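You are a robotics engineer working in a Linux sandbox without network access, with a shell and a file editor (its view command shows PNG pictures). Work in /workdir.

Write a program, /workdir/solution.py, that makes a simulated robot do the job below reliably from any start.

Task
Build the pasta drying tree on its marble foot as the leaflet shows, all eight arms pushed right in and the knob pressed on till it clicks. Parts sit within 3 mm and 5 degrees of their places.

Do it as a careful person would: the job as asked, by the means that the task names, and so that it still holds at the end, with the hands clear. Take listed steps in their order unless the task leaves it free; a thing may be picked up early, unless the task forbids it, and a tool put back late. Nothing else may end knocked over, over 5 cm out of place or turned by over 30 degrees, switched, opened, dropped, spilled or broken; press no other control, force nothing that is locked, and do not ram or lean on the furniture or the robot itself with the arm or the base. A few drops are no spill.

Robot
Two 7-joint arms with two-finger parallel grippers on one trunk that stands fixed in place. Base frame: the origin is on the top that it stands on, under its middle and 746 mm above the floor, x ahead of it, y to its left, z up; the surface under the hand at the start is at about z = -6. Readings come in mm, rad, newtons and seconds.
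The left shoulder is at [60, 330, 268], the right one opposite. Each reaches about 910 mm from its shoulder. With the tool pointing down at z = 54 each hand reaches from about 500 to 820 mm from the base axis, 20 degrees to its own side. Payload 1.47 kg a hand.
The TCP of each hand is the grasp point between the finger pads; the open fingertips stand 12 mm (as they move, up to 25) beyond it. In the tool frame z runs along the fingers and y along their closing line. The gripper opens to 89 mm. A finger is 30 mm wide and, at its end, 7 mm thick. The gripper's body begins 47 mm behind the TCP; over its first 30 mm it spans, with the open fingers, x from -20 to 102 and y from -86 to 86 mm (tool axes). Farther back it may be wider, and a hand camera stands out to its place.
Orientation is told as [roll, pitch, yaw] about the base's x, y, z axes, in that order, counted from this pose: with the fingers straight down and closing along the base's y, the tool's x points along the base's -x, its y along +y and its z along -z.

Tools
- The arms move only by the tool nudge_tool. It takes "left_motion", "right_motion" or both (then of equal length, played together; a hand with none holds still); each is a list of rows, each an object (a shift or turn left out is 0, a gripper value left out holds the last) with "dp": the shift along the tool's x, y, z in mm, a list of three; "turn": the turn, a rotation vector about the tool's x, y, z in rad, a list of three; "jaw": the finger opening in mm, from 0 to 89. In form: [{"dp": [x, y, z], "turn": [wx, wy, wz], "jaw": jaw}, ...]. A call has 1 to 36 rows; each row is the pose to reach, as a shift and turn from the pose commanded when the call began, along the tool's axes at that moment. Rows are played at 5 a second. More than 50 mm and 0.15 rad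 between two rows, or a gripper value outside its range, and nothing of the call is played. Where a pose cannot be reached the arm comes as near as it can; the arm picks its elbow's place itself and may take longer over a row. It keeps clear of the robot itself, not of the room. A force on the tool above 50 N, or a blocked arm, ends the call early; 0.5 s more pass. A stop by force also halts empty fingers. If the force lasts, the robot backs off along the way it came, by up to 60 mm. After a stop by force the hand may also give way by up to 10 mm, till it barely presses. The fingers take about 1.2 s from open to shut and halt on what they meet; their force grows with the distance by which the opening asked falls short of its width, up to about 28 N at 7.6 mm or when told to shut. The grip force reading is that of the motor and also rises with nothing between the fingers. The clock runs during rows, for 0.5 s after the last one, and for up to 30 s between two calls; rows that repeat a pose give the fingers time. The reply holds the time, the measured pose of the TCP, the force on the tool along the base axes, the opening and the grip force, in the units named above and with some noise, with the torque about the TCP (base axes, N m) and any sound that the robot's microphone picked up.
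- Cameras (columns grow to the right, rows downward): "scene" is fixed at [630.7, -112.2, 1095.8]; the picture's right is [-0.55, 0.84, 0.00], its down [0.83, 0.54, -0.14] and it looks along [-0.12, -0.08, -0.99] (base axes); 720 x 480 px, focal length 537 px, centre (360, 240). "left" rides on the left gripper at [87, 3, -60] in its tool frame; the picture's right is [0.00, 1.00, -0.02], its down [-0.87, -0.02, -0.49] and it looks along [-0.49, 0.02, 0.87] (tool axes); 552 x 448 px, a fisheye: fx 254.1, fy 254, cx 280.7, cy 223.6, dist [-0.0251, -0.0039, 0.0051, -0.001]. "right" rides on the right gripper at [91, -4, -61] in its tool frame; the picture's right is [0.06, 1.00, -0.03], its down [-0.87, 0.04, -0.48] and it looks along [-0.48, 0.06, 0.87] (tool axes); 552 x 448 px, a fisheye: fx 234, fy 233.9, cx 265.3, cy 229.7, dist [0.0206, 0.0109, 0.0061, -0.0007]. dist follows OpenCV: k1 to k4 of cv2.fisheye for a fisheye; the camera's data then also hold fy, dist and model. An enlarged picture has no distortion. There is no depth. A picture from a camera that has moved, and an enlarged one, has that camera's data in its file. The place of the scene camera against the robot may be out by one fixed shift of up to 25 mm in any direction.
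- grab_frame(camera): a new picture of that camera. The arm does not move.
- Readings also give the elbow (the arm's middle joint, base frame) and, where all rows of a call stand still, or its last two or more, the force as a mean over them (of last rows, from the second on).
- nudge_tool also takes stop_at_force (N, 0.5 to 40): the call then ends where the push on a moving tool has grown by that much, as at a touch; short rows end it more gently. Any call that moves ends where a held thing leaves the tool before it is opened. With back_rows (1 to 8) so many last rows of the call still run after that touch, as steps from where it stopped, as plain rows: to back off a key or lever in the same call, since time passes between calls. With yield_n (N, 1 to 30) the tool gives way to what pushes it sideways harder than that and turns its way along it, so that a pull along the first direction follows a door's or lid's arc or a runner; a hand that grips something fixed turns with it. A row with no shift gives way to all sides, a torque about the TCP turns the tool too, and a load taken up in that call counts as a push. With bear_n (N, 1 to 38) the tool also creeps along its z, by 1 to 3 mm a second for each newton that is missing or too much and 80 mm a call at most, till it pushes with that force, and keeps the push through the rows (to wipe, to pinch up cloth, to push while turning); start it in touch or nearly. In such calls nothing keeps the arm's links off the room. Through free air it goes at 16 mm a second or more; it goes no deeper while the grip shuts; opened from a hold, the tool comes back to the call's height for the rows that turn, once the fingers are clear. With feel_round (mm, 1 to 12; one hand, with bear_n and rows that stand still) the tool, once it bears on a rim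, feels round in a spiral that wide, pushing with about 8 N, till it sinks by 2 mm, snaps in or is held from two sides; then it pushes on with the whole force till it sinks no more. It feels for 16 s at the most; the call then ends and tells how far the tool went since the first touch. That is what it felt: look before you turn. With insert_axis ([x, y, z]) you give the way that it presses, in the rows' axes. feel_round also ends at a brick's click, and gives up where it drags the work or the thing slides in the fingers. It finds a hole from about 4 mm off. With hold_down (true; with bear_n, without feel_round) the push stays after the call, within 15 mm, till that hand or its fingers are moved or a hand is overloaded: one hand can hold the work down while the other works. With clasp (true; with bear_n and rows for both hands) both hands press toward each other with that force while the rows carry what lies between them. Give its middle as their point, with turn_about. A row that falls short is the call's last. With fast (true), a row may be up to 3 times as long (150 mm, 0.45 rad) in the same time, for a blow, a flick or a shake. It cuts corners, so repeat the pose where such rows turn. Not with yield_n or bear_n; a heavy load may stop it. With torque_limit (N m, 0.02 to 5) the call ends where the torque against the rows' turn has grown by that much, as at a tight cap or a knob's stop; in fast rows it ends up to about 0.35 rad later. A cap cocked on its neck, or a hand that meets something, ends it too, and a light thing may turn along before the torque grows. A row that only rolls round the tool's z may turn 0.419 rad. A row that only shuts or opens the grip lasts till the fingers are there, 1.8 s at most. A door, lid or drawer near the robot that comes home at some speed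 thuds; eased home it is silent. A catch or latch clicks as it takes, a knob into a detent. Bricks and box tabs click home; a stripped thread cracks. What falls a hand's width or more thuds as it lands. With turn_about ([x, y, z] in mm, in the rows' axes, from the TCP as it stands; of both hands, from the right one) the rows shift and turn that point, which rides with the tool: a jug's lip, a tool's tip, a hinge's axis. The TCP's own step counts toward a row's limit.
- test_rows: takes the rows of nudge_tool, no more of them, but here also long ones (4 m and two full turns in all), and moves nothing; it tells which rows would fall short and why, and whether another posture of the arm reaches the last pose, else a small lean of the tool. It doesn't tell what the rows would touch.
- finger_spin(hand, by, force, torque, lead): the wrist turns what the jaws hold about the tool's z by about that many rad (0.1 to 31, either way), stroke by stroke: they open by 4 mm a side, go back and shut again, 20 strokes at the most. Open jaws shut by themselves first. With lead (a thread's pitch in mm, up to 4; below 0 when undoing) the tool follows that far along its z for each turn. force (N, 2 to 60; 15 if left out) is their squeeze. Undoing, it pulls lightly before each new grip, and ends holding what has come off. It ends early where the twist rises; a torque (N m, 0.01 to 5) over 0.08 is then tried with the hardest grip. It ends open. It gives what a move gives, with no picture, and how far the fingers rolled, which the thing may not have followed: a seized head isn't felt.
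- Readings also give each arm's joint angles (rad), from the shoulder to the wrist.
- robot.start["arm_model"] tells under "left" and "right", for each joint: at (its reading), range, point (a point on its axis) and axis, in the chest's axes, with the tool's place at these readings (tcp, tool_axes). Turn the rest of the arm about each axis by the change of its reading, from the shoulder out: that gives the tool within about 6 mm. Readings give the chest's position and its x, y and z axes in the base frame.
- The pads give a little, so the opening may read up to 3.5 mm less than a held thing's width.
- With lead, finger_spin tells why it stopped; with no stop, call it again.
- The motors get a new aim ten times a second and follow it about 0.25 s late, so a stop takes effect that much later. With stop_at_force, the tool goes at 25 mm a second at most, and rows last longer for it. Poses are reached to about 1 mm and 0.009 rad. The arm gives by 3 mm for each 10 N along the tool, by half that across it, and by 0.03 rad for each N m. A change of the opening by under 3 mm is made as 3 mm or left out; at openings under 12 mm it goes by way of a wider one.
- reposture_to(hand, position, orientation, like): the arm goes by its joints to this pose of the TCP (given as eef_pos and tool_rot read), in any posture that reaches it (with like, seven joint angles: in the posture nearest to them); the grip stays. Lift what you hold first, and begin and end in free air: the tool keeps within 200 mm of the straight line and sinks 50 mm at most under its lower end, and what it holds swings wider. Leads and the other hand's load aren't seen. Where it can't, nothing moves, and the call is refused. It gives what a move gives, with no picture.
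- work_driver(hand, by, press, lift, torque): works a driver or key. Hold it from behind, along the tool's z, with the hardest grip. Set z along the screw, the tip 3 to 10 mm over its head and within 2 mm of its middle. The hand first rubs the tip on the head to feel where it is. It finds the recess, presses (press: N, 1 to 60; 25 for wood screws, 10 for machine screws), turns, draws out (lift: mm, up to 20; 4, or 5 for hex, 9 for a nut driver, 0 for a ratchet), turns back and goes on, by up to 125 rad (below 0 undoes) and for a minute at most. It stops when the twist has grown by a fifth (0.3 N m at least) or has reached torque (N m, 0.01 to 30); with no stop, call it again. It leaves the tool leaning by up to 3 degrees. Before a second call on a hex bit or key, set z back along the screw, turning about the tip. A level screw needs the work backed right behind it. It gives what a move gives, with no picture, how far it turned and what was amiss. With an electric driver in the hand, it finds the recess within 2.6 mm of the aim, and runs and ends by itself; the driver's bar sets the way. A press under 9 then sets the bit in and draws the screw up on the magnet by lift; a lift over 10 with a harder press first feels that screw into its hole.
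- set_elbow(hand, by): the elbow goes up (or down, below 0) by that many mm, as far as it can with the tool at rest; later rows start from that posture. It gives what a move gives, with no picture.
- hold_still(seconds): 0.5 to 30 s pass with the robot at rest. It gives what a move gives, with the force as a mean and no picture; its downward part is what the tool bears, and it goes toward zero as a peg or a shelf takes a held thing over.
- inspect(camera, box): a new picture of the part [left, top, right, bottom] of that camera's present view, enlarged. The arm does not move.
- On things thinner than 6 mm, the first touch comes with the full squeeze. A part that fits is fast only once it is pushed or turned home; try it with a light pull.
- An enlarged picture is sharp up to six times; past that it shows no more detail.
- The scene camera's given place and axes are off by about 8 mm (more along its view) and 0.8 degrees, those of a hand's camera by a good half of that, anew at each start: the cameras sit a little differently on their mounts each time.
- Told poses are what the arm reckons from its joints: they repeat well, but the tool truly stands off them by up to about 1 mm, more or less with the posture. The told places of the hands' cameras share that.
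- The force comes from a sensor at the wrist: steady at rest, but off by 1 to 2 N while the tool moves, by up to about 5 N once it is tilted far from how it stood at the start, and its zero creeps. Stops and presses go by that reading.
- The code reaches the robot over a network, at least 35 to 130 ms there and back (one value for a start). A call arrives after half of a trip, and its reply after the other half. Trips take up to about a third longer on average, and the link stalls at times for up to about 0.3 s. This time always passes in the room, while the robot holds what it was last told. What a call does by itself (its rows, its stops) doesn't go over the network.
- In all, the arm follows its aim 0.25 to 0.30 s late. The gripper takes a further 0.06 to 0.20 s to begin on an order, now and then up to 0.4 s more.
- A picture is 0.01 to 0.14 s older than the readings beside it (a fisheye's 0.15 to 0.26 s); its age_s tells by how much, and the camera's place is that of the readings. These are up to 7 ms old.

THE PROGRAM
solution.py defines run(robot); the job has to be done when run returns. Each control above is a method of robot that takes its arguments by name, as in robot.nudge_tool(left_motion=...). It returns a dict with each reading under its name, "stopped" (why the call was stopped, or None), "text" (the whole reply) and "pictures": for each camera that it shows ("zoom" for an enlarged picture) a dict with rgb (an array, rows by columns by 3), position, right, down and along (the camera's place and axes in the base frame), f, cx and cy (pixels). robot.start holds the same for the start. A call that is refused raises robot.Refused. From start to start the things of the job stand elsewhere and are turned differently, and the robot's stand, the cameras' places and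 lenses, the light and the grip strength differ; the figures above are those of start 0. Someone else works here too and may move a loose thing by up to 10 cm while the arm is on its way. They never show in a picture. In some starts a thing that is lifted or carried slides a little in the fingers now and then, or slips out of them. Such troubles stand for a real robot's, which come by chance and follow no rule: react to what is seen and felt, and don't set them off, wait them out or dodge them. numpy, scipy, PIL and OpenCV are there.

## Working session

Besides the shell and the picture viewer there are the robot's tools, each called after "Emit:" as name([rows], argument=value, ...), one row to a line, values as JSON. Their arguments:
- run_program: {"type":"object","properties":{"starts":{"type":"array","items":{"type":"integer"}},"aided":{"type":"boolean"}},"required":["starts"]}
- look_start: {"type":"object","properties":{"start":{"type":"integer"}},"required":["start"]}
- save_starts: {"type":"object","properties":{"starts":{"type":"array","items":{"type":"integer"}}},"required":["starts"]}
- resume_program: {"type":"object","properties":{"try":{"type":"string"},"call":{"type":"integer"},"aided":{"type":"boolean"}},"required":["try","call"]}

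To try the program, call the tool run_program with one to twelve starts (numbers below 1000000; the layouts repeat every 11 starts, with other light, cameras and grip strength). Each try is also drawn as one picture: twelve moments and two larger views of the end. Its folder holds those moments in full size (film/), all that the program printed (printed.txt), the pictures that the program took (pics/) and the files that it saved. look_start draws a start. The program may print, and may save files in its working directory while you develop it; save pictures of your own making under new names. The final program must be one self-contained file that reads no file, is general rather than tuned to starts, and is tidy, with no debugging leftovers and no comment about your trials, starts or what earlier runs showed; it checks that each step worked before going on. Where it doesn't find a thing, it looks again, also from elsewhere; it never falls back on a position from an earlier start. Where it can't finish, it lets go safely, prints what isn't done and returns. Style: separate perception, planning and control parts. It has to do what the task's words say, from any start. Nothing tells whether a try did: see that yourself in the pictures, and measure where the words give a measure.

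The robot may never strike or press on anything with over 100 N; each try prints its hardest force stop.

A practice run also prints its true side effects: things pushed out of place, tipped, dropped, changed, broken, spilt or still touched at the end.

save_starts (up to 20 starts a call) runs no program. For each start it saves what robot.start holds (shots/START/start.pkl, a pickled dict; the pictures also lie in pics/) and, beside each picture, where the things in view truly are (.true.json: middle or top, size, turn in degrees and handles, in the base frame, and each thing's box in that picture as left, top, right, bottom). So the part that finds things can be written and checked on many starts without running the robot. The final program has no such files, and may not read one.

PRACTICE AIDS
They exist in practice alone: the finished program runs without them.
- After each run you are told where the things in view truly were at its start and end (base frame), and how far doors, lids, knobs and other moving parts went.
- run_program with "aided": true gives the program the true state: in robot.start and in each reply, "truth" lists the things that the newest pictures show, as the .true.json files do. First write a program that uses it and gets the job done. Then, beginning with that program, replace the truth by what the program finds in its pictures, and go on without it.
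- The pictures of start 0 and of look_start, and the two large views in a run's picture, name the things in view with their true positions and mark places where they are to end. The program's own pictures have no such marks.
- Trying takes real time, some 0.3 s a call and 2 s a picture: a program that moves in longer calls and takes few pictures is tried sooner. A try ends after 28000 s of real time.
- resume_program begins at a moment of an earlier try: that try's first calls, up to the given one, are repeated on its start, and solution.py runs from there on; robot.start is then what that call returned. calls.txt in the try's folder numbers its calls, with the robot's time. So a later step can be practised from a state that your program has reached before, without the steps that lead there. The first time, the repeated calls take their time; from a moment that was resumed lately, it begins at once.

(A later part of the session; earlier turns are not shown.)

```bash
cd /workdir && cat src/e_job.py
```

```text
# ======================================================================================
# The job
# ======================================================================================

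WIDTHS = {"post": [POST_WIDTH], "head": [2 * NECK_RADIUS, 2 * COLLAR_RADIUS], "dowel": [2 * DOWEL_RADIUS],
          "knob": [2 * KNOB_RADIUS]}
SURVEY_SPOTS = [(260, 170), (400, -190), (180, -60), (570, -200), (90, 130), (270, 330), (420, 20), (260, -260)]
PECKS = 1.9 * np.array([(0, 0, 0), X, -X, Y, -Y, 2 * X, -2 * X, X + Y, -X - Y, X - Y, Y - X])    # tries round a hole
SEATING_FORCE = 40.0        # more than a dowel's press fit takes
PIVOT_TORQUE = 0.22         # N m: more than pivots a dowel in its hole, less than turns the foot


@dataclass
class Load:
    hand: str
    kind: str
    held: np.ndarray        # the part's pose in the tool's frame
    tipped: bool            # whether it is only held to be stood up
    wrenched: bool          # whether it took force to free it, so that it may have rolled in the fingers


class Job:
    def __init__(self, robot):
        self.rig, self.world = Rig(robot), World()
        self.sight = Sight(self.world, robot.start["pictures"], self.rig.aim)
        self.arms = {hand: ArmModel(robot.start, hand, self.sight.mounts[hand]) for hand in OTHER}
        self.planner = Planner(self.world, self.arms)
        self.tactics = Tactics(self.world, self.planner)
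        self.load = None
        self.proud = None           # the hole whose dowel is started but not yet home
        self.crooked = set(range(8))
        self.knob_sits = self.knob_clicked = False
        self.tree_missed = False

    # ---- getting about

    def carried(self, hand):
        load = self.load
        return load_balls(load.kind, load.held, self.world.scale) if load and load.hand == hand else ()

    def go(self, hand, posture):
        rig, other = self.rig, OTHER[hand]
        if np.abs(rig.posture(hand) - posture).max() > 0.02:
            rods = self.planner.arm_rods(other, rig.posture(other), rig.opening(other), self.carried(other))
            route = self.planner.path(hand, rig.posture(hand), posture, rods, rig.opening(hand), self.carried(hand))
            if route is None:
                raise Setback(f"the {hand} arm has no free way")
            rig.travel(hand, self.arms[hand], route)

    def park(self, hand):
        self.go(hand, self.planner.rest[hand])

    def begin(self, choice, what, jaw=None, alone=True):
        """Brings a hand to the first pose of a choice, with the other hand out of the way."""
        if choice.mark < 0:
            raise Setback(f"no hand can {what}")
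        rig, hand = self.rig, choice.hand
        if alone:
            self.park(OTHER[hand])
        if jaw is not None and jaw < rig.opening(hand) - 8:
            rig.grip(hand, jaw)
        try:
            self.go(hand, choice.postures[0])
            rig.reach(hand, choice.poses[0], jaw=jaw)
        except Setback:
            self.planner.balked.append((hand, choice.postures[0]))
            raise
        return hand

    def get_ready(self):
        rig = self.rig
        for hand in OTHER:
            rise = max(0, HEADROOM + 50 - rig.pose(hand)[2, 3])
            rig.move(hand, shifted(rig.aim[hand], UP * rise))
        near = {hand: np.linalg.norm(origin(rig.pose(hand)) - self.arms[OTHER[hand]].base) for hand in OTHER}
        for hand in sorted(OTHER, key=near.get):
            self.park(hand)

    # ---- looking

    def look(self, hand, points=None):
        """A picture from a hand's camera, enlarged so as to just show the points."""
        rig = self.rig
        box = None if points is None else self.sight.box(hand, rig.pose(hand), points)
        picture = rig.picture(hand, box)
        return self.sight.view(hand, {side: (rig.pose(side), rig.opening(side)) for side in OTHER}, picture)

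    def survey(self, wanted):
        """Looks over the table from one place after another till it has seen so many of each kind."""
        world, sight = self.world, self.sight
        hands = [hand for hand in OTHER if not self.carried(hand)]
        found = {kind: [] for kind in wanted}
        for spot in world.missed + SURVEY_SPOTS:
            choice = best(choice for hand in hands
                          for choice in self.tactics.vantages(hand, np.r_[spot, world.table], 440, (-30, -15)))
            lacking = [kind for kind in wanted if len(found[kind]) < wanted[kind]]
            if not lacking:
                break
            if choice.mark > 0:
                view = self.look(self.begin(choice, "look", jaw=89))
                for kind in lacking:
                    self.collect(choice.hand, kind, sight.spot(kind, view, wanted[kind] + 2), found[kind], wanted[kind])
        world.missed = []
        for kind, parts in found.items():
            if not parts:
                raise Setback(f"no {kind} is to be seen")
            world.loose[kind] = parts
            world.seen_dowels += [part.copy() for part in parts if kind == "dowel"]
            world.outline += [corner[:2] for part in parts for corner in sight.bounds(kind, part, -5)]

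    def collect(self, hand, kind, guesses, found, count):
        """Adds to those found the guesses that an enlarged picture bears out."""
        for guess in guesses:
            if len(found) < count and not any(same_place(guess, other) for other in found):
                part = self.sight.fit_loose(kind, guess, [self.look(hand, self.sight.bounds(kind, guess, 28))])
                if part is not None and not any(same_place(part, other) for other in found):
                    found.append(part)

    def measure_foot(self):
        """Finds the foot, the table's height, the kit's size and how the cameras sit on the hands."""
        rig, world = self.rig, self.world
        self.survey({"foot": 1})
        world.foot = world.loose.pop("foot")[0]
        world.foot[2, 3] = world.table + FOOT_HEIGHT
        looks = []
        for hand in OTHER:
            for choice in self.tactics.calibration_tour(hand):
                self.begin(choice, "look at the foot")
                looks.append((hand, self.look(hand, self.sight.bounds("foot", world.foot, 22))))
        offsets = self.sight.calibrate(looks)
        if offsets is None:
            raise Setback("the looks at the foot don't agree")
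        for hand, offset in offsets.items():
            rig.offset[hand] = rig.offset[hand] + offset
            rig.aim[hand] = shifted(rig.aim[hand], offset)

    def find_parts(self):
        self.survey({"post": 1, "head": 1, "knob": 1, "dowel": 8})

    def find_tree(self):
        """Finds the foot again, and with it all that it carries."""
        world = self.world
        choice = best(choice for hand in OTHER if not self.carried(hand)
                      for choice in self.tactics.vantages(hand, origin(world.foot), 480, (-45, -30, -15)))
        hand = self.begin(choice, "look for the foot", jaw=89)
        foot = self.sight.hunt_foot(self.look(hand, self.sight.bounds("foot", world.foot, 100)))
        if foot is None:
            raise Setback("the foot is not to be seen")
        shift = (origin(foot) - origin(world.foot)) * [1, 1, 0]
        world.foot = shifted(world.foot, shift)
        world.head = None if world.head is None else shifted(world.head, shift)

    def see(self, hand, kind, guess, margin, window=None):
        """The pose of the foot or of a part that stands on it."""
        view = self.look(hand, self.sight.bounds(window or kind, guess, margin))
        found = self.sight.fit(kind, guess, [view], LYING if kind == "foot" else STANDING)
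        if found is None:
            self.tree_missed = True
            raise Setback(f"the {kind} is not where it was")
        return found

    def see_head(self, hand):
        world = self.world
        world.head = self.see(hand, "head", world.head, 22)
        world.foot = shifted(world.foot, (origin(world.head) - origin(world.foot)) * [1, 1, 0])

    def locate(self, hand, kind, part):
        """Puts right the pose of a loose part and of those beside it, from where the hand is and from a step aside."""
        rig, world = self.rig, self.world
        here, bounds = rig.aim[hand], self.sight.bounds(kind, part, 18)
        views = []
        aside = self.tactics.step_aside(hand, rig.posture(hand), rig.opening(hand))
        if aside is not None:
            rig.reach(hand, here @ aside)
            views.append(self.look(hand, bounds))
            rig.reach(hand, here)
        views.append(self.look(hand, bounds))
        for other in world.loose[kind]:
            if np.linalg.norm(origin(other) - origin(part)) < 42:
                found = self.sight.fit_loose(kind, other, views)
                if found is not None:
                    other[:] = found
                elif other is part:
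                    self.lose(kind, origin(part))
                    raise Setback(f"the {kind} is not where it was")

    # ---- taking and putting

    def take(self, kind, part, hands=tuple(OTHER)):
        """Looks at a loose part from close by, grips it and lifts it."""
        rig, world = self.rig, self.world
        choice = self.close_in(kind, part, hands)
        hand, (clear, over, grasp) = choice.hand, choice.poses
        rig.reach(hand, over, jaw=OPENING[kind])
        window = self.sight.bounds(kind, part, 25)
        before = self.look(hand, window) if kind == "dowel" else None
        self.grasp(hand, kind, grasp, bite(choice.option) - LEAST_BITE if kind == "dowel" else 4.5)
        held = inverse(rig.pose(hand)) @ grasp @ choice.option
        held = pose(origin(held) * [1, 0, 1], np.cross(axis(held), axis(held) * [1, 0, 1])) @ pose(turn=turn_of(held))
        lain, jammed = rig.aim[hand], kind == "dowel" and self.tactics.is_jammed(part)
        if jammed:
            self.unhook(choice, part)
        self.load = Load(hand, kind, held, is_tipped(kind, part), jammed)
        rig.move(hand, shifted(lain, UP * 14), over, step=6)
        self.check_load()
        if before and not self.sight.rest_stayed(part, before, self.look(hand, window)):
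            world.stuck.append(part.copy())
            rig.move(hand, lain, step=3, guard=6, free=False)
            self.let_go(hand, OPENING[kind], over)
            raise Setback("the rest came up with the dowel")
        world.loose[kind] = [other for other in world.loose[kind] if other is not part]
        rig.reach(hand, clear, step=15)

    def close_in(self, kind, part, hands):
        """Brings a hand over a loose part; gives the way to take it as it is seen from there."""
        choice = self.tactics.taking(kind, part, hands)
        for _ in range(3):
            hand = self.begin(choice, f"take the {kind}", jaw=56)
            self.locate(hand, kind, part)
            choice = self.tactics.taking(kind, part, hands, like=choice)
            if choice.hand == hand and np.abs(choice.postures[0] - self.rig.posture(hand)).max() < ALIKE + 0.1:
                return choice
        raise Setback(f"no grip on the {kind} holds up to a close look")

    def grasp(self, hand, kind, tool, slack=4.5):
        """Lowers the open fingers round a part, to within slack of a pose, and shuts them on it."""
        rig = self.rig
        idle = rig.force(hand)
        for _ in range(2):
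            rig.move(hand, tool, step=3, guard=5, free=False)
            self.ease(hand, idle)
            if rig.pose(hand)[2, 3] - tool[2, 3] < slack:
                break
        else:
            self.world.futile.append(tool)
            raise Setback(f"the fingers met something above the {kind}")
        width = rig.grip(hand, 0)
        if not any(-4 < width - usual * self.world.scale < 2.5 for usual in WIDTHS[kind]):
            self.world.futile.append(tool)
            raise Setback(f"the fingers shut to {width} mm, which is not the {kind}")

    def unhook(self, taking, dowel):
        """Works a gripped dowel out from between the lugs while the other hand's fingertips hold the rest down."""
        rig, hand = self.rig, taking.hand
        choice = self.tactics.pinning(taking, dowel)
        if choice.mark < 0:
            return
        helper = self.begin(choice, "hold the rest down", jaw=0, alone=False)
        clear, over, touch = choice.poses
        self.world.futile.append(touch)
        rig.reach(helper, over, step=12)
        idle = {side: rig.force(side) for side in OTHER}
        rig.move(helper, shifted(touch, -UP * 14), step=2, guard=8, free=False)
        for _ in range(4):
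            push = rig.force(helper) - idle[helper]
            rig.move(helper, shifted(rig.aim[helper], np.clip((push - 26 * UP) / [5, 5, 2], -6, 6)), step=2, free=False)
        for move in [move @ rig.aim[hand] for move in self.tactics.unhooking(dowel)]:
            rig.move(hand, move, step=1.2, free=False)
        for _ in range(8):
            if 2.5 < (idle[hand] - rig.force(hand))[2] < 20:
                rig.move(hand, shifted(rig.aim[hand], UP * 2), step=1.2, free=False)
        rig.move(helper, over, clear, step=12)

    def ease(self, hand, idle):
        """Lifts a hand that bears on something till it just doesn't."""
        for _ in range(3):
            push = (self.rig.force(hand) - idle)[2]
            if push < 1.2:
                return
            self.rig.move(hand, shifted(self.rig.aim[hand], UP * (0.7 + push / 3)), free=False)

    def lose(self, kind, near):
        self.world.loose[kind] = []
        self.world.missed.append(near[:2])

    def need(self, kind, count=1):
        if not self.world.loose[kind]:
            self.survey({kind: count})

    def check_load(self):
        load = self.load
        if self.rig.opening(load.hand) < WIDTHS[load.kind][0] * self.world.scale - 5:
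            self.load, self.world.upset = None, True
            self.lose(load.kind, origin(self.rig.pose(load.hand)))
            raise Setback(f"the {load.kind} slipped out of the fingers")

    def check_hold(self):
        """Sees with the carrying hand's camera how its load lies in the fingers."""
        self.check_load()
        load, tool = self.load, self.rig.pose(self.load.hand)
        view = self.look(load.hand, self.sight.bounds(load.kind, tool @ load.held, 10, held=load.kind != "dowel"))
        self.fit_load(view, (HELD, SLID))

    def fit_load(self, view, spreads):
        view = view.within(self.rig.pose(self.load.hand))
        for spread in spreads:
            held = self.sight.fit(self.load.kind, self.load.held, [view], spread)
            if held is not None:
                self.load.held = held
                return True
        return False

    def aim_load(self, goal, at, step=15):
        """Brings the load to a pose, truest at this height on its axis."""
        rig, load = self.rig, self.load
        rig.reach(load.hand, goal @ inverse(load.held), step=step)
        error = self.world.on_axis(goal, at) - self.world.on_axis(rig.pose(load.hand) @ load.held, at)
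        if np.linalg.norm(error) > 0.45:
< truncated lines 310-470 >
...d(hold)
        if self.proud is None:
            self.enter_dowel(hand, holder, fit.option)
        self.press_dowel(hand, holder, fit.option)
        self.let_go(holder, OPENING["head"], shifted(rig.aim[holder], UP * 55))

    def hold_head(self, hold):
        holder = self.begin(hold, "hold the head", jaw=OPENING["head"], alone=False)
        self.see_head(holder)
        grip = self.tactics.neck_grip(bearing(axis(hold.poses[0], 0)))
        self.rig.reach(holder, shifted(grip, UP * 28))
        self.grasp(holder, "head", grip)
        return holder

    def sight_dowel(self, hand, holder, hole):
        """Sees the head and the carried dowel with the same camera, that of the hand that holds the head."""
        rig, world, load = self.rig, self.world, self.load
        self.check_hold()
        self.see_head(holder)
        ahead = world.seat(hole) @ pose(UP * (HOLE_DEPTH * world.scale + 14))
        rig.reach(hand, ahead @ inverse(load.held), step=12)
        self.check_load()
        if not self.fit_load(self.look(holder, self.sight.bounds("dowel", ahead, 14, held=True)), (CHECKED, HELD)):
            raise Setback("the dowel is not to be seen in the fingers")

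    def enter_dowel(self, hand, holder, hole):
        """Starts the carried dowel in its hole, firmly enough to stay there, and lets go of it."""
        rig, world = self.rig, self.world
        for offset in PECKS:
            self.sight_dowel(hand, holder, hole)
            mouth = world.seat(hole) @ pose(UP * HOLE_DEPTH * world.scale)
            depth = partial(self.depth, mouth, origin(rig.pose(holder)))
            self.aim_load(mouth @ pose(offset + UP * 4), -DOWEL_LENGTH / 2)
            clear = shifted(rig.aim[hand], 10 * axis(mouth))
            went, tight = self.feed(axis(mouth), depth)
            if went > 5:
                break
            rig.reach(hand, clear, step=5)
        else:
            raise Setback("the dowel won't go into its hole")
        if self.load.wrenched or not tight:
            dowel = rig.aim[hand] @ self.load.held
            self.roll_tight(dowel @ pose(UP * origin(inverse(dowel) @ mouth)), depth)
        world.filled.add(hole)
        self.proud = hole
        self.let_go(hand, 26, shifted(rig.aim[hand], 45 * axis(mouth)))

    def depth(self, mouth, anchor):
        """How far the carried dowel is past the mouth of its hole, which moves as the holder does from its anchor."""
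        rig, load = self.rig, self.load
        give = origin(rig.pose(OTHER[load.hand])) - anchor
        return (origin(mouth) + give - origin(rig.pose(load.hand) @ load.held)) @ axis(mouth)

    def feed(self, out, depth):
        """Moves the dowel on, yielding sideways, till it meets a firm resistance. Tells how deep it went, and
        whether it met any."""
        rig, hand = self.rig, self.load.hand
        idle, shift = rig.force(hand), -10 * out
        for _ in range(8):
            rig.reach(hand, shifted(rig.aim[hand], shift), step=2, free=False)
            self.check_load()
            push = rig.force(hand) - idle
            force, went = push @ out, depth()
            if force > 13 or went > 14 or (force > 6 and went < 4):
                break
            shift = np.clip((push - force * out) / 4, -1, 1) - np.clip((15 - force) / 2, 2, 5) * out
        rig.reach(hand, shifted(rig.aim[hand], out * force / 2), step=3, free=False)
        return went, force > 4

    def roll_tight(self, mouth, depth):
        """Rolls the dowel in the mouth of its hole to where it fits tightest, and feeds it in so."""
        load = self.load
        rolls = self.tactics.rolls(load.hand, self.rig.postures(), mouth, load.held)
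        slack, tightest = self.feel_fit(mouth, depth, rolls)
        now = roll_of(load.held)
        tightest = np.clip(wrap(now + tightest, np.pi / 2), -MOST_ROLL, MOST_ROLL) - now
        if np.abs(rolls - tightest).min() < ROLL_STEP:
            self.roll_load(mouth, tightest)
            if self.feed(axis(mouth), depth)[1]:
                return
        self.roll_load(mouth, slack, UP * 17)
        load.held, load.wrenched = load.held @ pose(turn=-UP * tightest), False
        raise Setback("the dowel is slack in its hole the way it is held")

    def feel_fit(self, mouth, depth, rolls):
        """Tries the dowel lightly at one roll after another till it changes from slack to tight or back.
        Tells a roll at which it is slack, and the one at which it should be tightest."""
        tight = []
        for roll in rolls:
            self.roll_load(mouth, roll)
            start = depth()
            self.roll_load(mouth, roll, -UP * 11)
            tight.append(depth() - start < 7)
            if tight[-1] != tight[0]:
                edge, beyond = roll - np.sign(roll) * ROLL_STEP / 2, np.sign(roll) * TIGHT_ROLL
                return (0.0, edge + beyond) if tight[-1] else (roll, edge - beyond)
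        return 0.0, rolls.mean() + (0 if tight[0] else np.pi / 4)

    def roll_load(self, mouth, roll, then=(0, 0, 0)):
        """Rolls the carried dowel with its tip just within the mouth of a hole, and then shifts it in its own axes."""
        rig, load = self.rig, self.load
        now = turn_of(inverse(mouth) @ rig.aim[load.hand] @ load.held)[2]
        way = [mouth @ pose(-UP * 3, UP * angle) for angle in np.linspace(now, roll, 4)]
        rig.reach(load.hand, *[dowel @ inverse(load.held) for dowel in (*way, way[-1] @ pose(then))], step=3, free=False)
        self.check_load()

    def press_dowel(self, hand, holder, hole):
        """Pushes a started dowel home by its end, against the hand on the neck."""
        rig, world = self.rig, self.world
        seat = world.seat(hole)
        behind = self.tactics.push_pose(seat @ pose(UP * (HOLE_DEPTH * world.scale + 2)))
        rig.reach(hand, behind)
        rig.grip(hand, 0)
        rest = origin(rig.aim[holder])
        for _ in range(3):
            short = self.push_end(hand, holder, seat)
            rig.move_both({hand: origin(behind) - origin(rig.aim[hand]), holder: rest - origin(rig.aim[holder])}, 5)
            if short < 0.5:
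                break
        rig.reach(hand, shifted(rig.aim[hand], UP * 50))
        if short >= 0.5:
            raise Setback("the dowel won't go right in")
        self.proud = None
        if short == -np.inf:
            world.filled.remove(hole)
            self.lose("dowel", origin(seat))
            raise Setback("the dowel has fallen out of its hole")

    def push_end(self, hand, holder, seat):
        """Pushes harder and harder. The holder keeps its place; the pusher yields so as not to bend the
        dowel, which would jam. Tells how far short of home it stopped: -inf if there was nothing to push."""
        rig, out = self.rig, axis(seat)
        idle, idle_moment, holder_idle = rig.force(hand), rig.moment(hand), rig.force(holder)
        anchor, root = origin(rig.pose(holder)), self.world.on_axis(seat, DOWEL_ROOT)
        length = np.linalg.norm(origin(self.tactics.push_pose(seat)) - root)
        shifts, hard_at = {hand: -20 * out, holder: 4 * out}, []
        for _ in range(18):
            if not rig.move_both(shifts, int(np.linalg.norm(shifts[hand]) / 4) + 1):
                break
            push, give = rig.force(hand) - idle, anchor - origin(rig.pose(holder))
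            lever = origin(rig.pose(hand)) + give - root
            bending = 1000 * (rig.moment(hand) - idle_moment) + np.cross(lever, push)
            sideways = np.cross(bending, lever) / (lever @ lever)
            force, short = push @ out, np.linalg.norm(lever) - length
            if short < -6 and force < 3:
                return -np.inf
            hard_at = hard_at + [short] if force > SEATING_FORCE - 8 else []
            if len(hard_at) > 2 and force > SEATING_FORCE and short < 0.5 and hard_at[-3] - short < 0.7:
                return short
            advance = np.clip((SEATING_FORCE + 4 - force) / 2, -2, 7)
            give[2] = np.clip((rig.force(holder) - holder_idle)[2] / 6, -1, 1)
            shifts = {hand: (give @ out - advance) * out + np.clip((2.5 if short > 0 else 1) * sideways, -3, 3),
                      holder: give + 0.25 * advance * unit(out * [1, 1, 0])}
        return np.inf

    def true_arms(self):
        """Sets every arm straight, and once more those that then stand askew when seen from above."""
        for _ in range(3):
            while self.crooked:
                choice = handiest(self.tactics.turnings(self.crooked, [0, 0.2, -0.2]), self.rig.postures())
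                if choice.mark > 0:
                    self.true_arm(choice)
                self.crooked.remove(choice.option[0])
            crown = self.world.on_axis(self.world.head, HOLE_HEIGHT)
            choices = [choice for hand in OTHER for choice in self.tactics.vantages(hand, crown, 380)]
            if choices:
                hand = self.begin(handiest(choices, self.rig.postures()), "look at the arms", jaw=89)
                tips = [self.world.on_axis(self.world.seat(hole), DOWEL_LENGTH / 2 + 15) for hole in range(8)]
                self.crooked = self.sight.crooked_arms(self.look(hand, np.array(tips)))
            if not self.crooked:
                return

    def true_arm(self, choice):
        """Pivots a dowel from one end of the sideways play in its hole to the other, and then to the middle."""
        rig = self.rig
        hand = self.begin(choice, "set an arm straight", jaw=PEEPING)
        self.see_head(hand)
        self.grasp(hand, "dowel", self.tactics.root_grip(*choice.option))
        start = rig.aim[hand]
        stops = self.feel_play(hand, PIVOT_TORQUE)
        rig.move(hand, turned(start, origin(self.world.head), stops[0] - 1.6 * DOWEL_PLAY), step=2, free=False)
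        self.let_go(hand, PEEPING, shifted(rig.aim[hand], UP * 50))

    def feel_play(self, hand, torque):
        """Turns a hand round the head's axis, one way and then the other. Tells at which angles it met the torque."""
        rig, start, stops = self.rig, self.rig.aim[hand], []
        for angle in (17 * DEG, -20 * DEG):
            rig.twist(hand, origin(self.world.head), angle, torque)
            stops.append(turn_of(rig.pose(hand) @ inverse(start))[2])
        return stops

    def set_knob(self):
        rig, world = self.rig, self.world
        if self.knob_sits:
            return
        choice, home = self.bring("knob")
        hand = choice.hand
        self.see_head(hand)
        home = shifted(home, world.on_axis(world.head, NECK_TOP) - origin(home))
        for offset in PECKS @ choice.poses[0][:3, :3].T:
            self.check_hold()
            if self.lower(shifted(home, offset), 0, (PEG_TOP - NECK_TOP) * world.scale, 4) < 7:
                break
            rig.reach(hand, shifted(rig.aim[hand], UP * 20), step=10)
        else:
            raise Setback("the knob won't go onto its peg")
        self.knob_sits, self.knob_clicked = True, rig.heard("snap", "click")
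        self.let_go(hand, OPENING["knob"], shifted(rig.aim[hand], UP * 45))

    def press_knob(self):
        """Presses on the knob with the shut fingertips, harder and harder, till it has clicked."""
        rig = self.rig
        choice = self.tactics.from_above(NECK_TOP + KNOB_HEIGHT, 0, rig.postures())
        hand, top = self.begin(choice, "press the knob", jaw=0), choice.poses[1]
        rig.reach(hand, shifted(top, UP * 10), step=10)
        idle, sink = rig.force(hand), 12
        for _ in range(12):
            astray = (origin(top) - origin(rig.pose(hand))) * [1, 1, 0]
            rig.move(hand, shifted(rig.aim[hand], astray - UP * sink), step=3, free=False)
            force = (rig.force(hand) - idle)[2]
            self.knob_clicked |= rig.heard("snap", "click")
            if force > (20 if self.knob_clicked else SEATING_FORCE):
                break
            sink = np.clip((SEATING_FORCE + 3 - force) / 3, 1, 4)
        rig.reach(hand, choice.poses[0], step=10)
        if not self.knob_clicked:
            raise Setback("the knob has not clicked")

    def square_head(self):
        """Turns the head to the middle of the play that the post has in it and in the foot."""
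        rig = self.rig
        choice = self.tactics.from_above(DISC_TOP + 2, OPENING["head"], rig.postures())
        hand = self.begin(choice, "turn the head", jaw=OPENING["head"])
        self.grasp(hand, "head", choice.poses[1])
        start = rig.aim[hand]
        stops = self.feel_play(hand, PIVOT_TORQUE / 2)
        rig.move(hand, turned(start, origin(self.world.head), np.mean(stops)), step=2, free=False)
        self.let_go(hand, OPENING["head"], shifted(rig.aim[hand], UP * 65))

    def clear_hands(self):
        for hand in OTHER:
            self.park(hand)

    # ---- setbacks

    def draw_back(self):
        """Empty hands let go of what they steady, and both hands rise."""
        rig = self.rig
        if self.load:
            with suppress(Setback):
                self.check_load()
        for hand in OTHER:
            if not self.carried(hand) and 3 < rig.opening(hand) < 80 and rig.reading[f"{hand}_grasp_force"] > 8:
                rig.grip(hand, rig.opening(hand) + 9)
            if rig.pose(hand)[2, 3] < HEADROOM:
                rig.move(hand, shifted(rig.aim[hand], UP * 25), backed(shifted(rig.aim[hand], UP * 25), 35), step=10)

    def attempt(self, step, tries=12):
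        """Tries a step till it has worked. A fit or a plan that comes to nothing counts as a setback, too."""
        for count in range(1, tries + 1):
            try:
                if count > 1:
                    self.draw_back()
                if self.tree_missed:
                    self.tree_missed = False
                    self.find_tree()
                if self.load and count % 3 == 0:
                    self.put_down()
                step()
                return True
            except (Setback, ValueError, LookupError) as trouble:
                print(f"Setback: {trouble}.")
        return False

    def steps(self):
        return ([("raising the hands", self.get_ready), ("finding the foot", self.measure_foot),
                 ("finding the parts", self.find_parts), ("the post", self.set_post), ("the head", self.set_head),
                 ("laying the knob ready", self.free_knob)]
                + [(f"arm {count}", partial(self.fit_arm, count)) for count in range(1, 9)]
                + [("setting the arms straight", self.true_arms), ("the knob", self.set_knob),
                   ("pressing the knob on", self.press_knob), ("squaring the head", self.square_head)])

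    def leave(self):
        if self.load:
            self.put_down()
        self.clear_hands()


def run(robot):
    job = Job(robot)
    steps = job.steps()
    while steps and job.attempt(steps[0][1]):
        steps.pop(0)
    if steps:
        print("Not done:", ", ".join(name for name, _ in steps))
        job.attempt(job.draw_back)
    job.attempt(job.leave)
```

```bash
cd /workdir && sed -n 310,470p src/e_job.py
```

```text
            rig.reach(load.hand, shifted(rig.aim[load.hand], error))

    def lower(self, home, at, depth, force):
        """Lowers the load into or onto its place till it bears; tells how far short of home it is."""
        rig, load = self.rig, self.load
        self.aim_load(shifted(home, UP * (depth + 5)), at)
        rig.move(load.hand, shifted(rig.aim[load.hand], -UP * (depth + 5 + force / 3)), step=2, guard=force, free=False)
        self.check_load()
        return self.world.on_axis(rig.pose(load.hand) @ load.held, at)[2] - self.world.on_axis(home, at)[2]

    def let_go(self, hand, jaw, *retreat):
        self.rig.grip(hand, jaw)
        if self.carried(hand):
            self.load = None
        self.rig.reach(hand, *retreat)

    def fetch(self, kind):
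        """Takes the post, head or knob, unless it is in hand. One that has tipped over is first stood up."""
        for _ in range(6):
            if not self.load:
                self.need(kind)
                self.take(kind, self.world.loose[kind][0])
            if not self.load.tipped:
                return
            self.put_down()
        raise Setback(f"the {kind} won't stand up")

    def bring(self, kind):
        """Carries the post, head or knob over its place."""
        self.fetch(kind)
        choice = self.tactics.mounting(self.load.hand, kind, self.load.held)
        self.begin(choice, f"mount the {kind}")
        self.check_load()
        return choice, choice.poses[1] @ self.load.held

    def put_down(self):
        """Puts the load on a free spot of the table from which it is easily taken."""
        rig, load = self.rig, self.load
        self.check_hold()
        choice = self.tactics.putting(load.hand, load.kind, load.held)
        hand = self.begin(choice, f"put the {load.kind} down")
        rig.reach(hand, shifted(choice.poses[1], UP * 12), step=15)
        self.check_load()
        idle = rig.force(hand)
        rig.move(hand, shifted(choice.poses[1], -UP * 4), step=2, guard=3, free=False)
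        self.ease(hand, idle)
        self.world.loose[load.kind].append(choice.option)
        if load.tipped:
            self.lose(load.kind, origin(choice.option))
        self.let_go(hand, OPENING[load.kind], shifted(rig.aim[hand], UP * 15), choice.poses[0])

    # ---- the steps

    def set_post(self):
        rig, world = self.rig, self.world
        if world.post_stands:
            return
        world.stand = self.tactics.stand()
        choice, home = self.bring("post")
        hand = choice.hand
        foot = self.see(hand, "foot", world.foot, 14, "socket")
        foot = pose(origin(foot), UP * bearing(axis(foot, 0)))
        home, world.foot = foot @ inverse(world.foot) @ home, foot
        for offset in PECKS:
            self.check_hold()
            if self.lower(home @ pose(offset), -POST_LENGTH / 2, TENON_LENGTH * world.scale, 14) < 4:
                break
            rig.reach(hand, shifted(rig.aim[hand], UP * 25), step=10)
        else:
            raise Setback("the post won't go into the foot")
        self.shift_foot(hand, home)
        world.post_stands = True
        self.let_go(hand, OPENING["post"], backed(rig.aim[hand], 70))

    def shift_foot(self, hand, post):
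        """Slides the foot by the post to where the tree has room."""
        rig, world = self.rig, self.world
        grip = post @ inverse(self.load.held)
        shift, angle = origin(world.stand) - origin(world.foot), turn_of(inverse(world.foot) @ world.stand)[2]
        shift[2] = 0
        if np.linalg.norm(shift) > 6 or abs(angle) > 8 * DEG:
            play = unit(shift + 1e-6) * min(7, np.linalg.norm(shift) / 2)
            beyond = angle + 3.5 * DEG * np.sign(angle) * (abs(angle) > 8 * DEG)
            way = [shifted(turned(grip, origin(post), share * beyond), share * (shift + play))
                   for share in (0, 0.5, 1)]
            rig.move(hand, *way, step=6, free=False)
            grip, world.foot = (shifted(turned(thing, origin(post), angle), shift) for thing in (grip, world.foot))
        rig.move(hand, grip, step=6, free=False)

    def set_head(self):
        rig, world = self.rig, self.world
        if world.head is not None:
            return
        choice, home = self.bring("head")
        hand = choice.hand
        post = world.foot @ pose(UP * (POST_LENGTH / 2 - TENON_LENGTH) * world.scale)
        rig.reach(hand, choice.poses[0] @ pose(-X * 50))
        change = self.see(hand, "post", post, 20) @ inverse(post)
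        for offset, twist in itertools.product(PECKS, (0, choice.option)):
            self.check_hold()
            goal = change @ shifted(turned(home, origin(home), twist), offset)
            if self.lower(goal, 0, TENON_LENGTH * world.scale, 6) < 6:
                break
            rig.reach(hand, shifted(rig.aim[hand], UP * 12), step=10)
        else:
            raise Setback("the head won't go onto the post")
        rig.move(hand, goal @ inverse(self.load.held), free=False)
        world.head = change @ world.foot @ pose(UP * (POST_LENGTH - 2 * TENON_LENGTH) * world.scale)
        self.let_go(hand, OPENING["head"], shifted(rig.aim[hand], UP * 55))
        self.see_head(hand)

    def free_knob(self):
        """Moves the knob aside if the tree's arms would keep the hands from it."""
        if not self.load:
            self.need("knob")
            if self.tactics.knob_is_handy(self.world.loose["knob"][0]):
                return
            self.take("knob", self.world.loose["knob"][0])
        self.put_down()

    def turn_tree(self, angle):
        """Turns the whole tree on the table by one of its arms, and keeps it from wandering off its site."""
        rig, world = self.rig, self.world
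        if not angle:
            return
        choice = self.tactics.turning(angle, [hand for hand in OTHER if not self.carried(hand)])
        hand = self.begin(choice, "turn the tree", jaw=PEEPING)
        self.see_head(hand)
        grip, lag = self.tactics.root_grip(*choice.option), np.sign(angle) * TURN_LAG
        homeward = np.clip(origin(world.stand) - origin(world.head), -15, 15) * [1, 1, 0]
        self.grasp(hand, "dowel", grip)
        way = [shifted(turned(rig.aim[hand], origin(world.head), share * (angle + lag)), share * homeward)
               for share in np.linspace(0, 1, 9)[1:]]
        rig.move(hand, *way, step=6, free=False)
        world.head = turned(rig.pose(hand), origin(rig.pose(hand)), -lag) @ inverse(grip) @ world.head
        self.let_go(hand, PEEPING, shifted(rig.aim[hand], UP * 50))
        self.see_head(hand)

    def fetch_dowel(self):
        """Takes a dowel, unless one is in hand, with the tree turned so that a hole is within easy reach."""
        if not self.load:
            self.need("dowel", 8 - len(self.world.filled))
            angle, hand, dowel = self.tactics.next_arm()
            self.turn_tree(angle)
            self.take("dowel", dowel, [hand])
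        self.check_hold()
        self.turn_tree(self.tactics.turn_for(self.load.hand, self.load.held))

    def fit_arm(self, count):
        """Sees to it that so many arms are home."""
        rig, world = self.rig, self.world
        if self.proud is not None:
            ways = [self.tactics.fitting(hand, self.proud) for hand in OTHER]
        elif len(world.filled) >= count:
            return
        else:
            self.fetch_dowel()
            ways = [self.tactics.fitting(self.load.hand, hole, self.load.held) for hole in self.tactics.open_holes()]
        fit, hold = max(ways, key=lambda pair: pair[0].mark)
        hand = self.begin(fit, "bring the dowel to a hole")
        holder = self.hold_head(hold)
```

```bash
cd /workdir && awk '/arm_7/,/arm_8/' runs/041_start43/printed.txt | cut -c1-220 | head -60; echo; awk '/arm_6/,/arm_7/' runs/041_start43/printed.txt | grep -a "feed\|push" | cut -c1-200
```

```text
## arm_7 call 671 t 1166.8 real 1856
   . 672 park rep l 1176.9 [470.5 122.9 340.8] F [-0.3  0.1  0. ] M [-0.02, -0.08, -0.03] o 49.6 dq 0.23 
   . 673 park rep l 1178.6 [429.4 356.3 369.7] F [-0.4  0.  -0.1] M [0.0, -0.07, -0.01] o 49.6 dq 0.01 
   . 674 turn_tree rep r 1181.0 [ 413.7 -127.9  279.4] F [0.  0.1 0.1] M [-0.03, -0.01, -0.01] o 0.0 dq 0.00 
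   . 675 turn_tree rep r 1182.5 [368.9 -55.7 252.4] F [-0.2  0.1  0.4] M [-0.04, -0.04, -0.01] o 0.0 dq 0.02 
   . 676 turn_tree nud r 1184.5 [369.3 -56.4 251.9] F [0.1 0.2 0.4] M [-0.05, 0.03, -0.01] o 56.0  
  fit see_head head n [677] mark 0.71 at [ 353.7 -127.8  154.3] moved [ 0.4 -0.5 -0.2] [0.  0.7 1.3] err [ 0.7 -1.   0.4] yaw -0.3 tilt 0.2/0
   . 678 grasp nud r 1189.5 [367.7 -57.3 203.1] F [0.1 0.2 0.4] M [-0.04, 0.05, 0.0] o 56.0  
   . 679 grasp nud r 1191.8 [367.7 -57.3 203. ] F [0.  0.3 0.3] M [-0.03, 0.03, -0.01] o 10.1  
   . 680 turn_tree nud r 1197.7 [ 411.7 -164.1  202.6] F [-1.  -0.3  0.4] M [-0.1, -0.05, 0.44] o 10.4  
   . 681 let_go nud r 1199.7 [ 411.9 -164.1  203.2] F [-0.2  0.3 -0. ] M [-0.06, 0.03, -0.02] o 55.7  
   . 682 let_go nud r 1201.4 [ 412.  -164.3  252.8] F [-0.4  0.1  0.4] M [-0.03, 0.02, -0.02] o 55.7  
  fit see_head head n [683] mark 0.72 at [ 348.1 -129.8  154.2] moved [1.8 3.3 0.2] [-0.3 -0.  -0.4] err [-0.   0.3  0.2] yaw -1.0 tilt 0.2/0
   . 684 close_in rep r 1203.6 [ 509.  -183.5  254.8] F [-0.3 -0.1  0.4] M [0.0, -0.03, 0.0] o 55.3 dq 0.08 
   . 685 close_in rep r 1205.1 [ 620.6 -242.2  184. ] F [-0.2  0.4  0.4] M [-0.06, -0.04, 0.01] o 55.7 dq 0.01 
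   . 686 close_in rep r 1206.3 [ 614.7 -244.4  111.1] F [-0.6  0.3  0.7] M [-0.05, -0.1, 0.01] o 55.7 dq 0.03 
   . 687 close_in nud r 1207.5 [ 614.4 -244.4  110.7] F [ 0.1 -0.   0.4] M [-0.03, -0.03, 0.01] o 55.7  
   . 688 locate nud r 1209.2 [ 634.4 -295.8  110.6] F [ 0.3 -0.3  0.3] M [0.02, 0.05, -0.02] o 55.7  
   . 690 locate nud r 1211.0 [ 614.6 -244.5  110.3] F [-0.1 -0.1 -0.1] M [0.03, -0.03, -0.01] o 55.7  
  fit locate dowel n [689, 691] mark 0.85 at [ 559.1 -224.    12.2] moved [-2.4  3.9  2.1] [ 2.7 -0.9  1. ] err [ 0.1 -1.   1.2] yaw -0.6 tilt 89.6/0
  fit   found dowel [ 559.1 -224.    12.2] tilt 90
  fit locate dowel n [689, 691] mark 0.88 at [ 572.6 -261.3   12.3] moved [-0.1 -0.5  0.2] [-0.  -0.9  3.9] err [-0.4 -1.3  1.3] yaw -0.6 tilt 89.6/16
  fit   found dowel [ 572.6 -261.3   12.3] tilt 90
   . 692 take nud r 1214.2 [ 594.7 -252.7   54.3] F [ 0.2 -0.   0.1] M [-0.02, 0.01, 0.0] o 17.7  
   . 694 grasp nud r 1217.2 [ 594.7 -252.5   30.3] F [ 0.2 -0.1  0.3] M [0.01, 0.06, -0.02] o 17.7  
   . 695 grasp nud r 1218.8 [ 594.7 -252.5   30.4] F [ 0.2 -0.1  0.5] M [0.01, 0.01, -0.02] o 10.8  
   . 696 take nud r 1220.9 [ 595.  -252.6   54.8] F [ 0.1 -0.1  0.6] M [0.01, 0.02, -0.02] o 10.8  
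  rest True 1.00 0.17
   . 698 take nud r 1222.9 [ 613.2 -245.3  111.6] F [-0.1 -0.4  0.3] M [0.01, -0.01, -0.02] o 10.8  
  fit check_hold dowel n [699] mark 0.82 at [ 591.3 -254.    93.3] moved [0.2 0.2 0.1] [0.3 0.1 0.2] err [ 0.3 -1.   1.3] yaw 0.1 tilt 89.6/18
   . 700 fit_arm rep r 1225.3 [ 522.9 -284.8  199.8] F [0.1 0.  0.6] M [-0.02, 0.02, -0.01] o 10.8 dq 0.02 
   . 701 fit_arm rep r 1226.8 [ 408.4 -304.3  223.3] F [-0.1  0.6  0.3] M [-0.11, 0.0, 0.01] o 10.8 dq 0.01 
   . 702 fit_arm nud r 1228.1 [ 408.5 -304.2  223.2] F [-0.1  0.5  0.2] M [-0.06, -0.02, -0.01] o 10.8  
   . 703 hold_head rep l 1230.7 [469.4 121.5 340.6] F [-0.1  0.3 -0.1] M [-0.04, -0.05, -0.02] o 49.6 dq 0.05 
   . 704 hold_head rep l 1232.5 [ 347.7 -129.2  286.4] F [-0.1  0.3 -0.1] M [-0.05, -0.05, -0.02] o 49.6 dq 0.03 
   . 705 hold_head nud l 1234.5 [ 347.8 -129.1  287.3] F [-0.1  0.1 -0.1] M [-0.02, -0.05, -0.02] o 49.6  
  fit see_head head n [706] mark 0.68 at [ 347.7 -129.7  155. ] moved [-0.4  0.1  0.8] [ 0.2 -0.3  0.2] err [-0.2  0.4  1. ] yaw -0.8 tilt 0.3/0
   . 707 hold_head nud l 1236.6 [ 347.8 -129.3  260.6] F [-0.2 -0.  -0.1] M [-0.02, -0.09, -0.03] o 49.6  
   . 708 grasp nud l 1239.6 [ 348.1 -129.4  232.7] F [-0.3  0.1  0.1] M [-0.02, -0.06, -0.02] o 49.6  
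   . 709 grasp nud l 1241.5 [ 348.1 -129.4  232.8] F [-0.3  0.1  0.2] M [-0.02, -0.08, -0.01] o 28.9  
  fit check_hold dowel n [710] mark 0.84 at [ 400.8 -284.1  202.7] moved [-0.1  0.   0. ] [-0.   0.1  0.1] err [-0.2 -0.1  0.7] yaw 0.3 tilt 84.8/20
  fit see_head head n [711] mark 0.74 at [ 347.9 -129.6  154.6] moved [ 0.2  0.  -0.4] [ 0.   0.  -0.1] err [ 0.  -0.5  0.6] yaw -0.9 tilt 0.3/0
   . 712 sight_dowel nud r 1244.3 [ 398.6 -273.1  220.6] F [0.1 0.7 0.2] M [-0.1, 0.02, 0.02] o 10.8  
  fit sight_dowel dowel n [713] mark 0.87 at [ 390.9 -251.9  200.6] moved [-0.5 -0.3 -0.1] [ 0.   0.2 -0. ] err [-0.1  0.1  0.6] yaw 0.3 tilt 85.1/21
   . 714 aim_load nud r 1246.1 [ 395.6 -264.4  219.6] F [-0.1  0.9 -0. ] M [-0.1, -0.01, -0.01] o 10.8  
   . 715 aim_load nud r 1247.4 [ 394.3 -263.4  219.6] F [0.1 0.6 0.4] M [-0.13, 0.02, 0.01] o 10.8  
   . 716 feed nud r 1249.5 [ 391.3 -254.1  218.2] F [0.9 0.5 0.2] M [-0.04, 0.0, -0.09] o 10.8  
    feed [0.3 6.6] [ 0.7  0.2 -0.3]
   . 717 feed nud r 1251.1 [ 390.7 -251.4  218.3] F [ 2.1 -4.5  0.6] M [-0.17, -0.04, -0.02] o 10.8  
    feed [5.4 8. ] [ 0.3  0.1 -0.3]
   . 718 feed nud r 1252.8 [ 390.5 -249.2  219.5] F [  4.2 -10.5   1.2] M [-0.2, -0.07, -0.03] o 10.8  
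    feed [11.8  8.6] [ 0.2  0.1 -0.2]
   . 719 feed nud r 1254.3 [ 390.9 -248.1  219.6] F [  4.6 -12.9   1.7] M [-0.35, -0.14, -0.01] o 10.8  
    feed [14.2  8.8] [-0.2 -0.1  0. ]
   . 720 feed nud r 1255.9 [ 389.8 -248.8  217.8] F [0.6 1.1 0.1] M [-0.15, 0.0, -0.05] o 10.8  
   . 721 let_go nud r 1257.6 [ 389.8 -249.9  217.5] F [0.  0.6 0.3] M [-0.11, -0.01, -0.01] o 25.6  
   . 722 let_go nud r 1259.1 [ 404.7 -291.9  221.5] F [0.3 0.2 0.5] M [-0.07, 0.06, 0.01] o 25.6  
   . 723 press_dowel nud r 1260.7 [ 416.7 -326.7  210.4] F [ 0.3 -0.1  0.6] M [-0.01, 0.04, -0.01] o 25.6  
   . 724 press_dowel nud r 1262.6 [ 416.7 -326.7  210.4] F [0.2 0.1 0.6] M [-0.02, 0.06, -0.01] o 0.0  
   . 725 push_end nud l 1264.8 [ 348.5 -129.   233.1] F [-4.8 11.4  4. ] M [0.29, 0.12, 0.04] o 28.9  

   . 651 feed nud r 1133.9 [ 420.4 -232.8  218.8] F [ 0.7 -1.5  1.9] M [-0.14, 0.02, 0.08] o 10.4  
    feed [2.6 5. ] [-0.5 -0.1  1.6]
   . 652 feed nud r 1135.6 [ 418.7 -230.4  218.7] F [ 2.5 -4.2  0.5] M [-0.25, 0.01, 0.1] o 10.4  
    feed [5.7 7.3] [-0.3 -0.2 -0.1]
   . 653 feed nud r 1137.2 [ 417.5 -228.7  219.4] F [ 6.2 -9.3 -0.1] M [-0.41, -0.16, 0.06] o 10.4  
    feed [11.9  7.8] [ 0.  -0.1 -1.2]
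   . 654 feed nud r 1138.7 [ 417.5 -228.4  219.3] F [  6.5 -10.1   1. ] M [-0.38, -0.09, 0.09] o 10.4  
    feed [12.8  8. ] [-0.2 -0.1 -0.2]
   . 655 feed nud r 1140.2 [ 417.3 -227.4  219.8] F [  7.8 -12.9   1.3] M [-0.4, -0.13, 0.1] o 10.4  
    feed [15.9  8.1] [-0.5 -0.3 -0.2]
   . 656 feed nud r 1141.8 [ 418.4 -229.9  218.7] F [ 3.1 -3.6  0.8] M [-0.29, -0.05, 0.01] o 10.4  
   . 661 push_end nud l 1150.8 [ 353.1 -127.1  232.9] F [-7.9 12.   4.3] M [0.24, 0.11, 0.05] o 28.9  
   . 661 push_end nud r 1150.8 [ 459.2 -294.2  211.4] F [  8.9 -14.2   1.9] M [-0.09, -0.08, -0.01] o 0.0  
   . 662 push_end nud l 1152.2 [ 353.6 -127.8  233.1] F [-8.1 12.6  3.4] M [0.31, 0.12, 0.06] o 28.9  
   . 662 push_end nud r 1152.2 [ 454.6 -288.6  209.7] F [  8.9 -14.4   2.1] M [-0.09, -0.04, 0.0] o 0.0  
   . 663 push_end nud l 1153.9 [ 353.3 -128.   233.1] F [-9.9 15.7  4.3] M [0.31, 0.07, 0.04] o 28.9  
   . 663 push_end nud r 1153.9 [ 450.4 -283.7  209.2] F [ 11.4 -17.7   1.1] M [-0.07, -0.05, 0.0] o 0.0  
   . 664 push_end nud l 1155.6 [ 351.8 -126.2  233.5] F [-14.2  21.2   5.2] M [0.33, 0.11, 0.14] o 28.9  
   . 664 push_end nud r 1155.6 [ 448.9 -281.4  209.4] F [ 17.5 -26.6   2.8] M [-0.07, -0.06, 0.0] o 0.0  
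   . 665 push_end nud l 1157.0 [ 351.9 -126.3  233.5] F [-19.4  28.7   7.5] M [0.6, 0.31, 0.09] o 28.9  
   . 665 push_end nud r 1157.0 [ 449.7 -280.7  208.3] F [ 22.6 -33.9   2.9] M [-0.18, -0.03, -0.01] o 0.0  
   . 666 push_end nud l 1158.3 [ 352.  -126.8  233.7] F [-20.3  30.2   7.1] M [0.7, 0.33, 0.1] o 28.9  
   . 666 push_end nud r 1158.3 [ 449.8 -281.2  207.1] F [ 23.7 -35.2   3. ] M [-0.15, -0.06, -0.01] o 0.0  
   . 667 push_end nud l 1159.5 [ 352.5 -127.   233.9] F [-21.   30.9   6.4] M [0.69, 0.39, 0.09] o 28.9  
   . 667 push_end nud r 1159.5 [ 451.3 -280.5  206. ] F [ 23.9 -35.9   2.9] M [-0.14, -0.08, 0.01] o 0.0  
```

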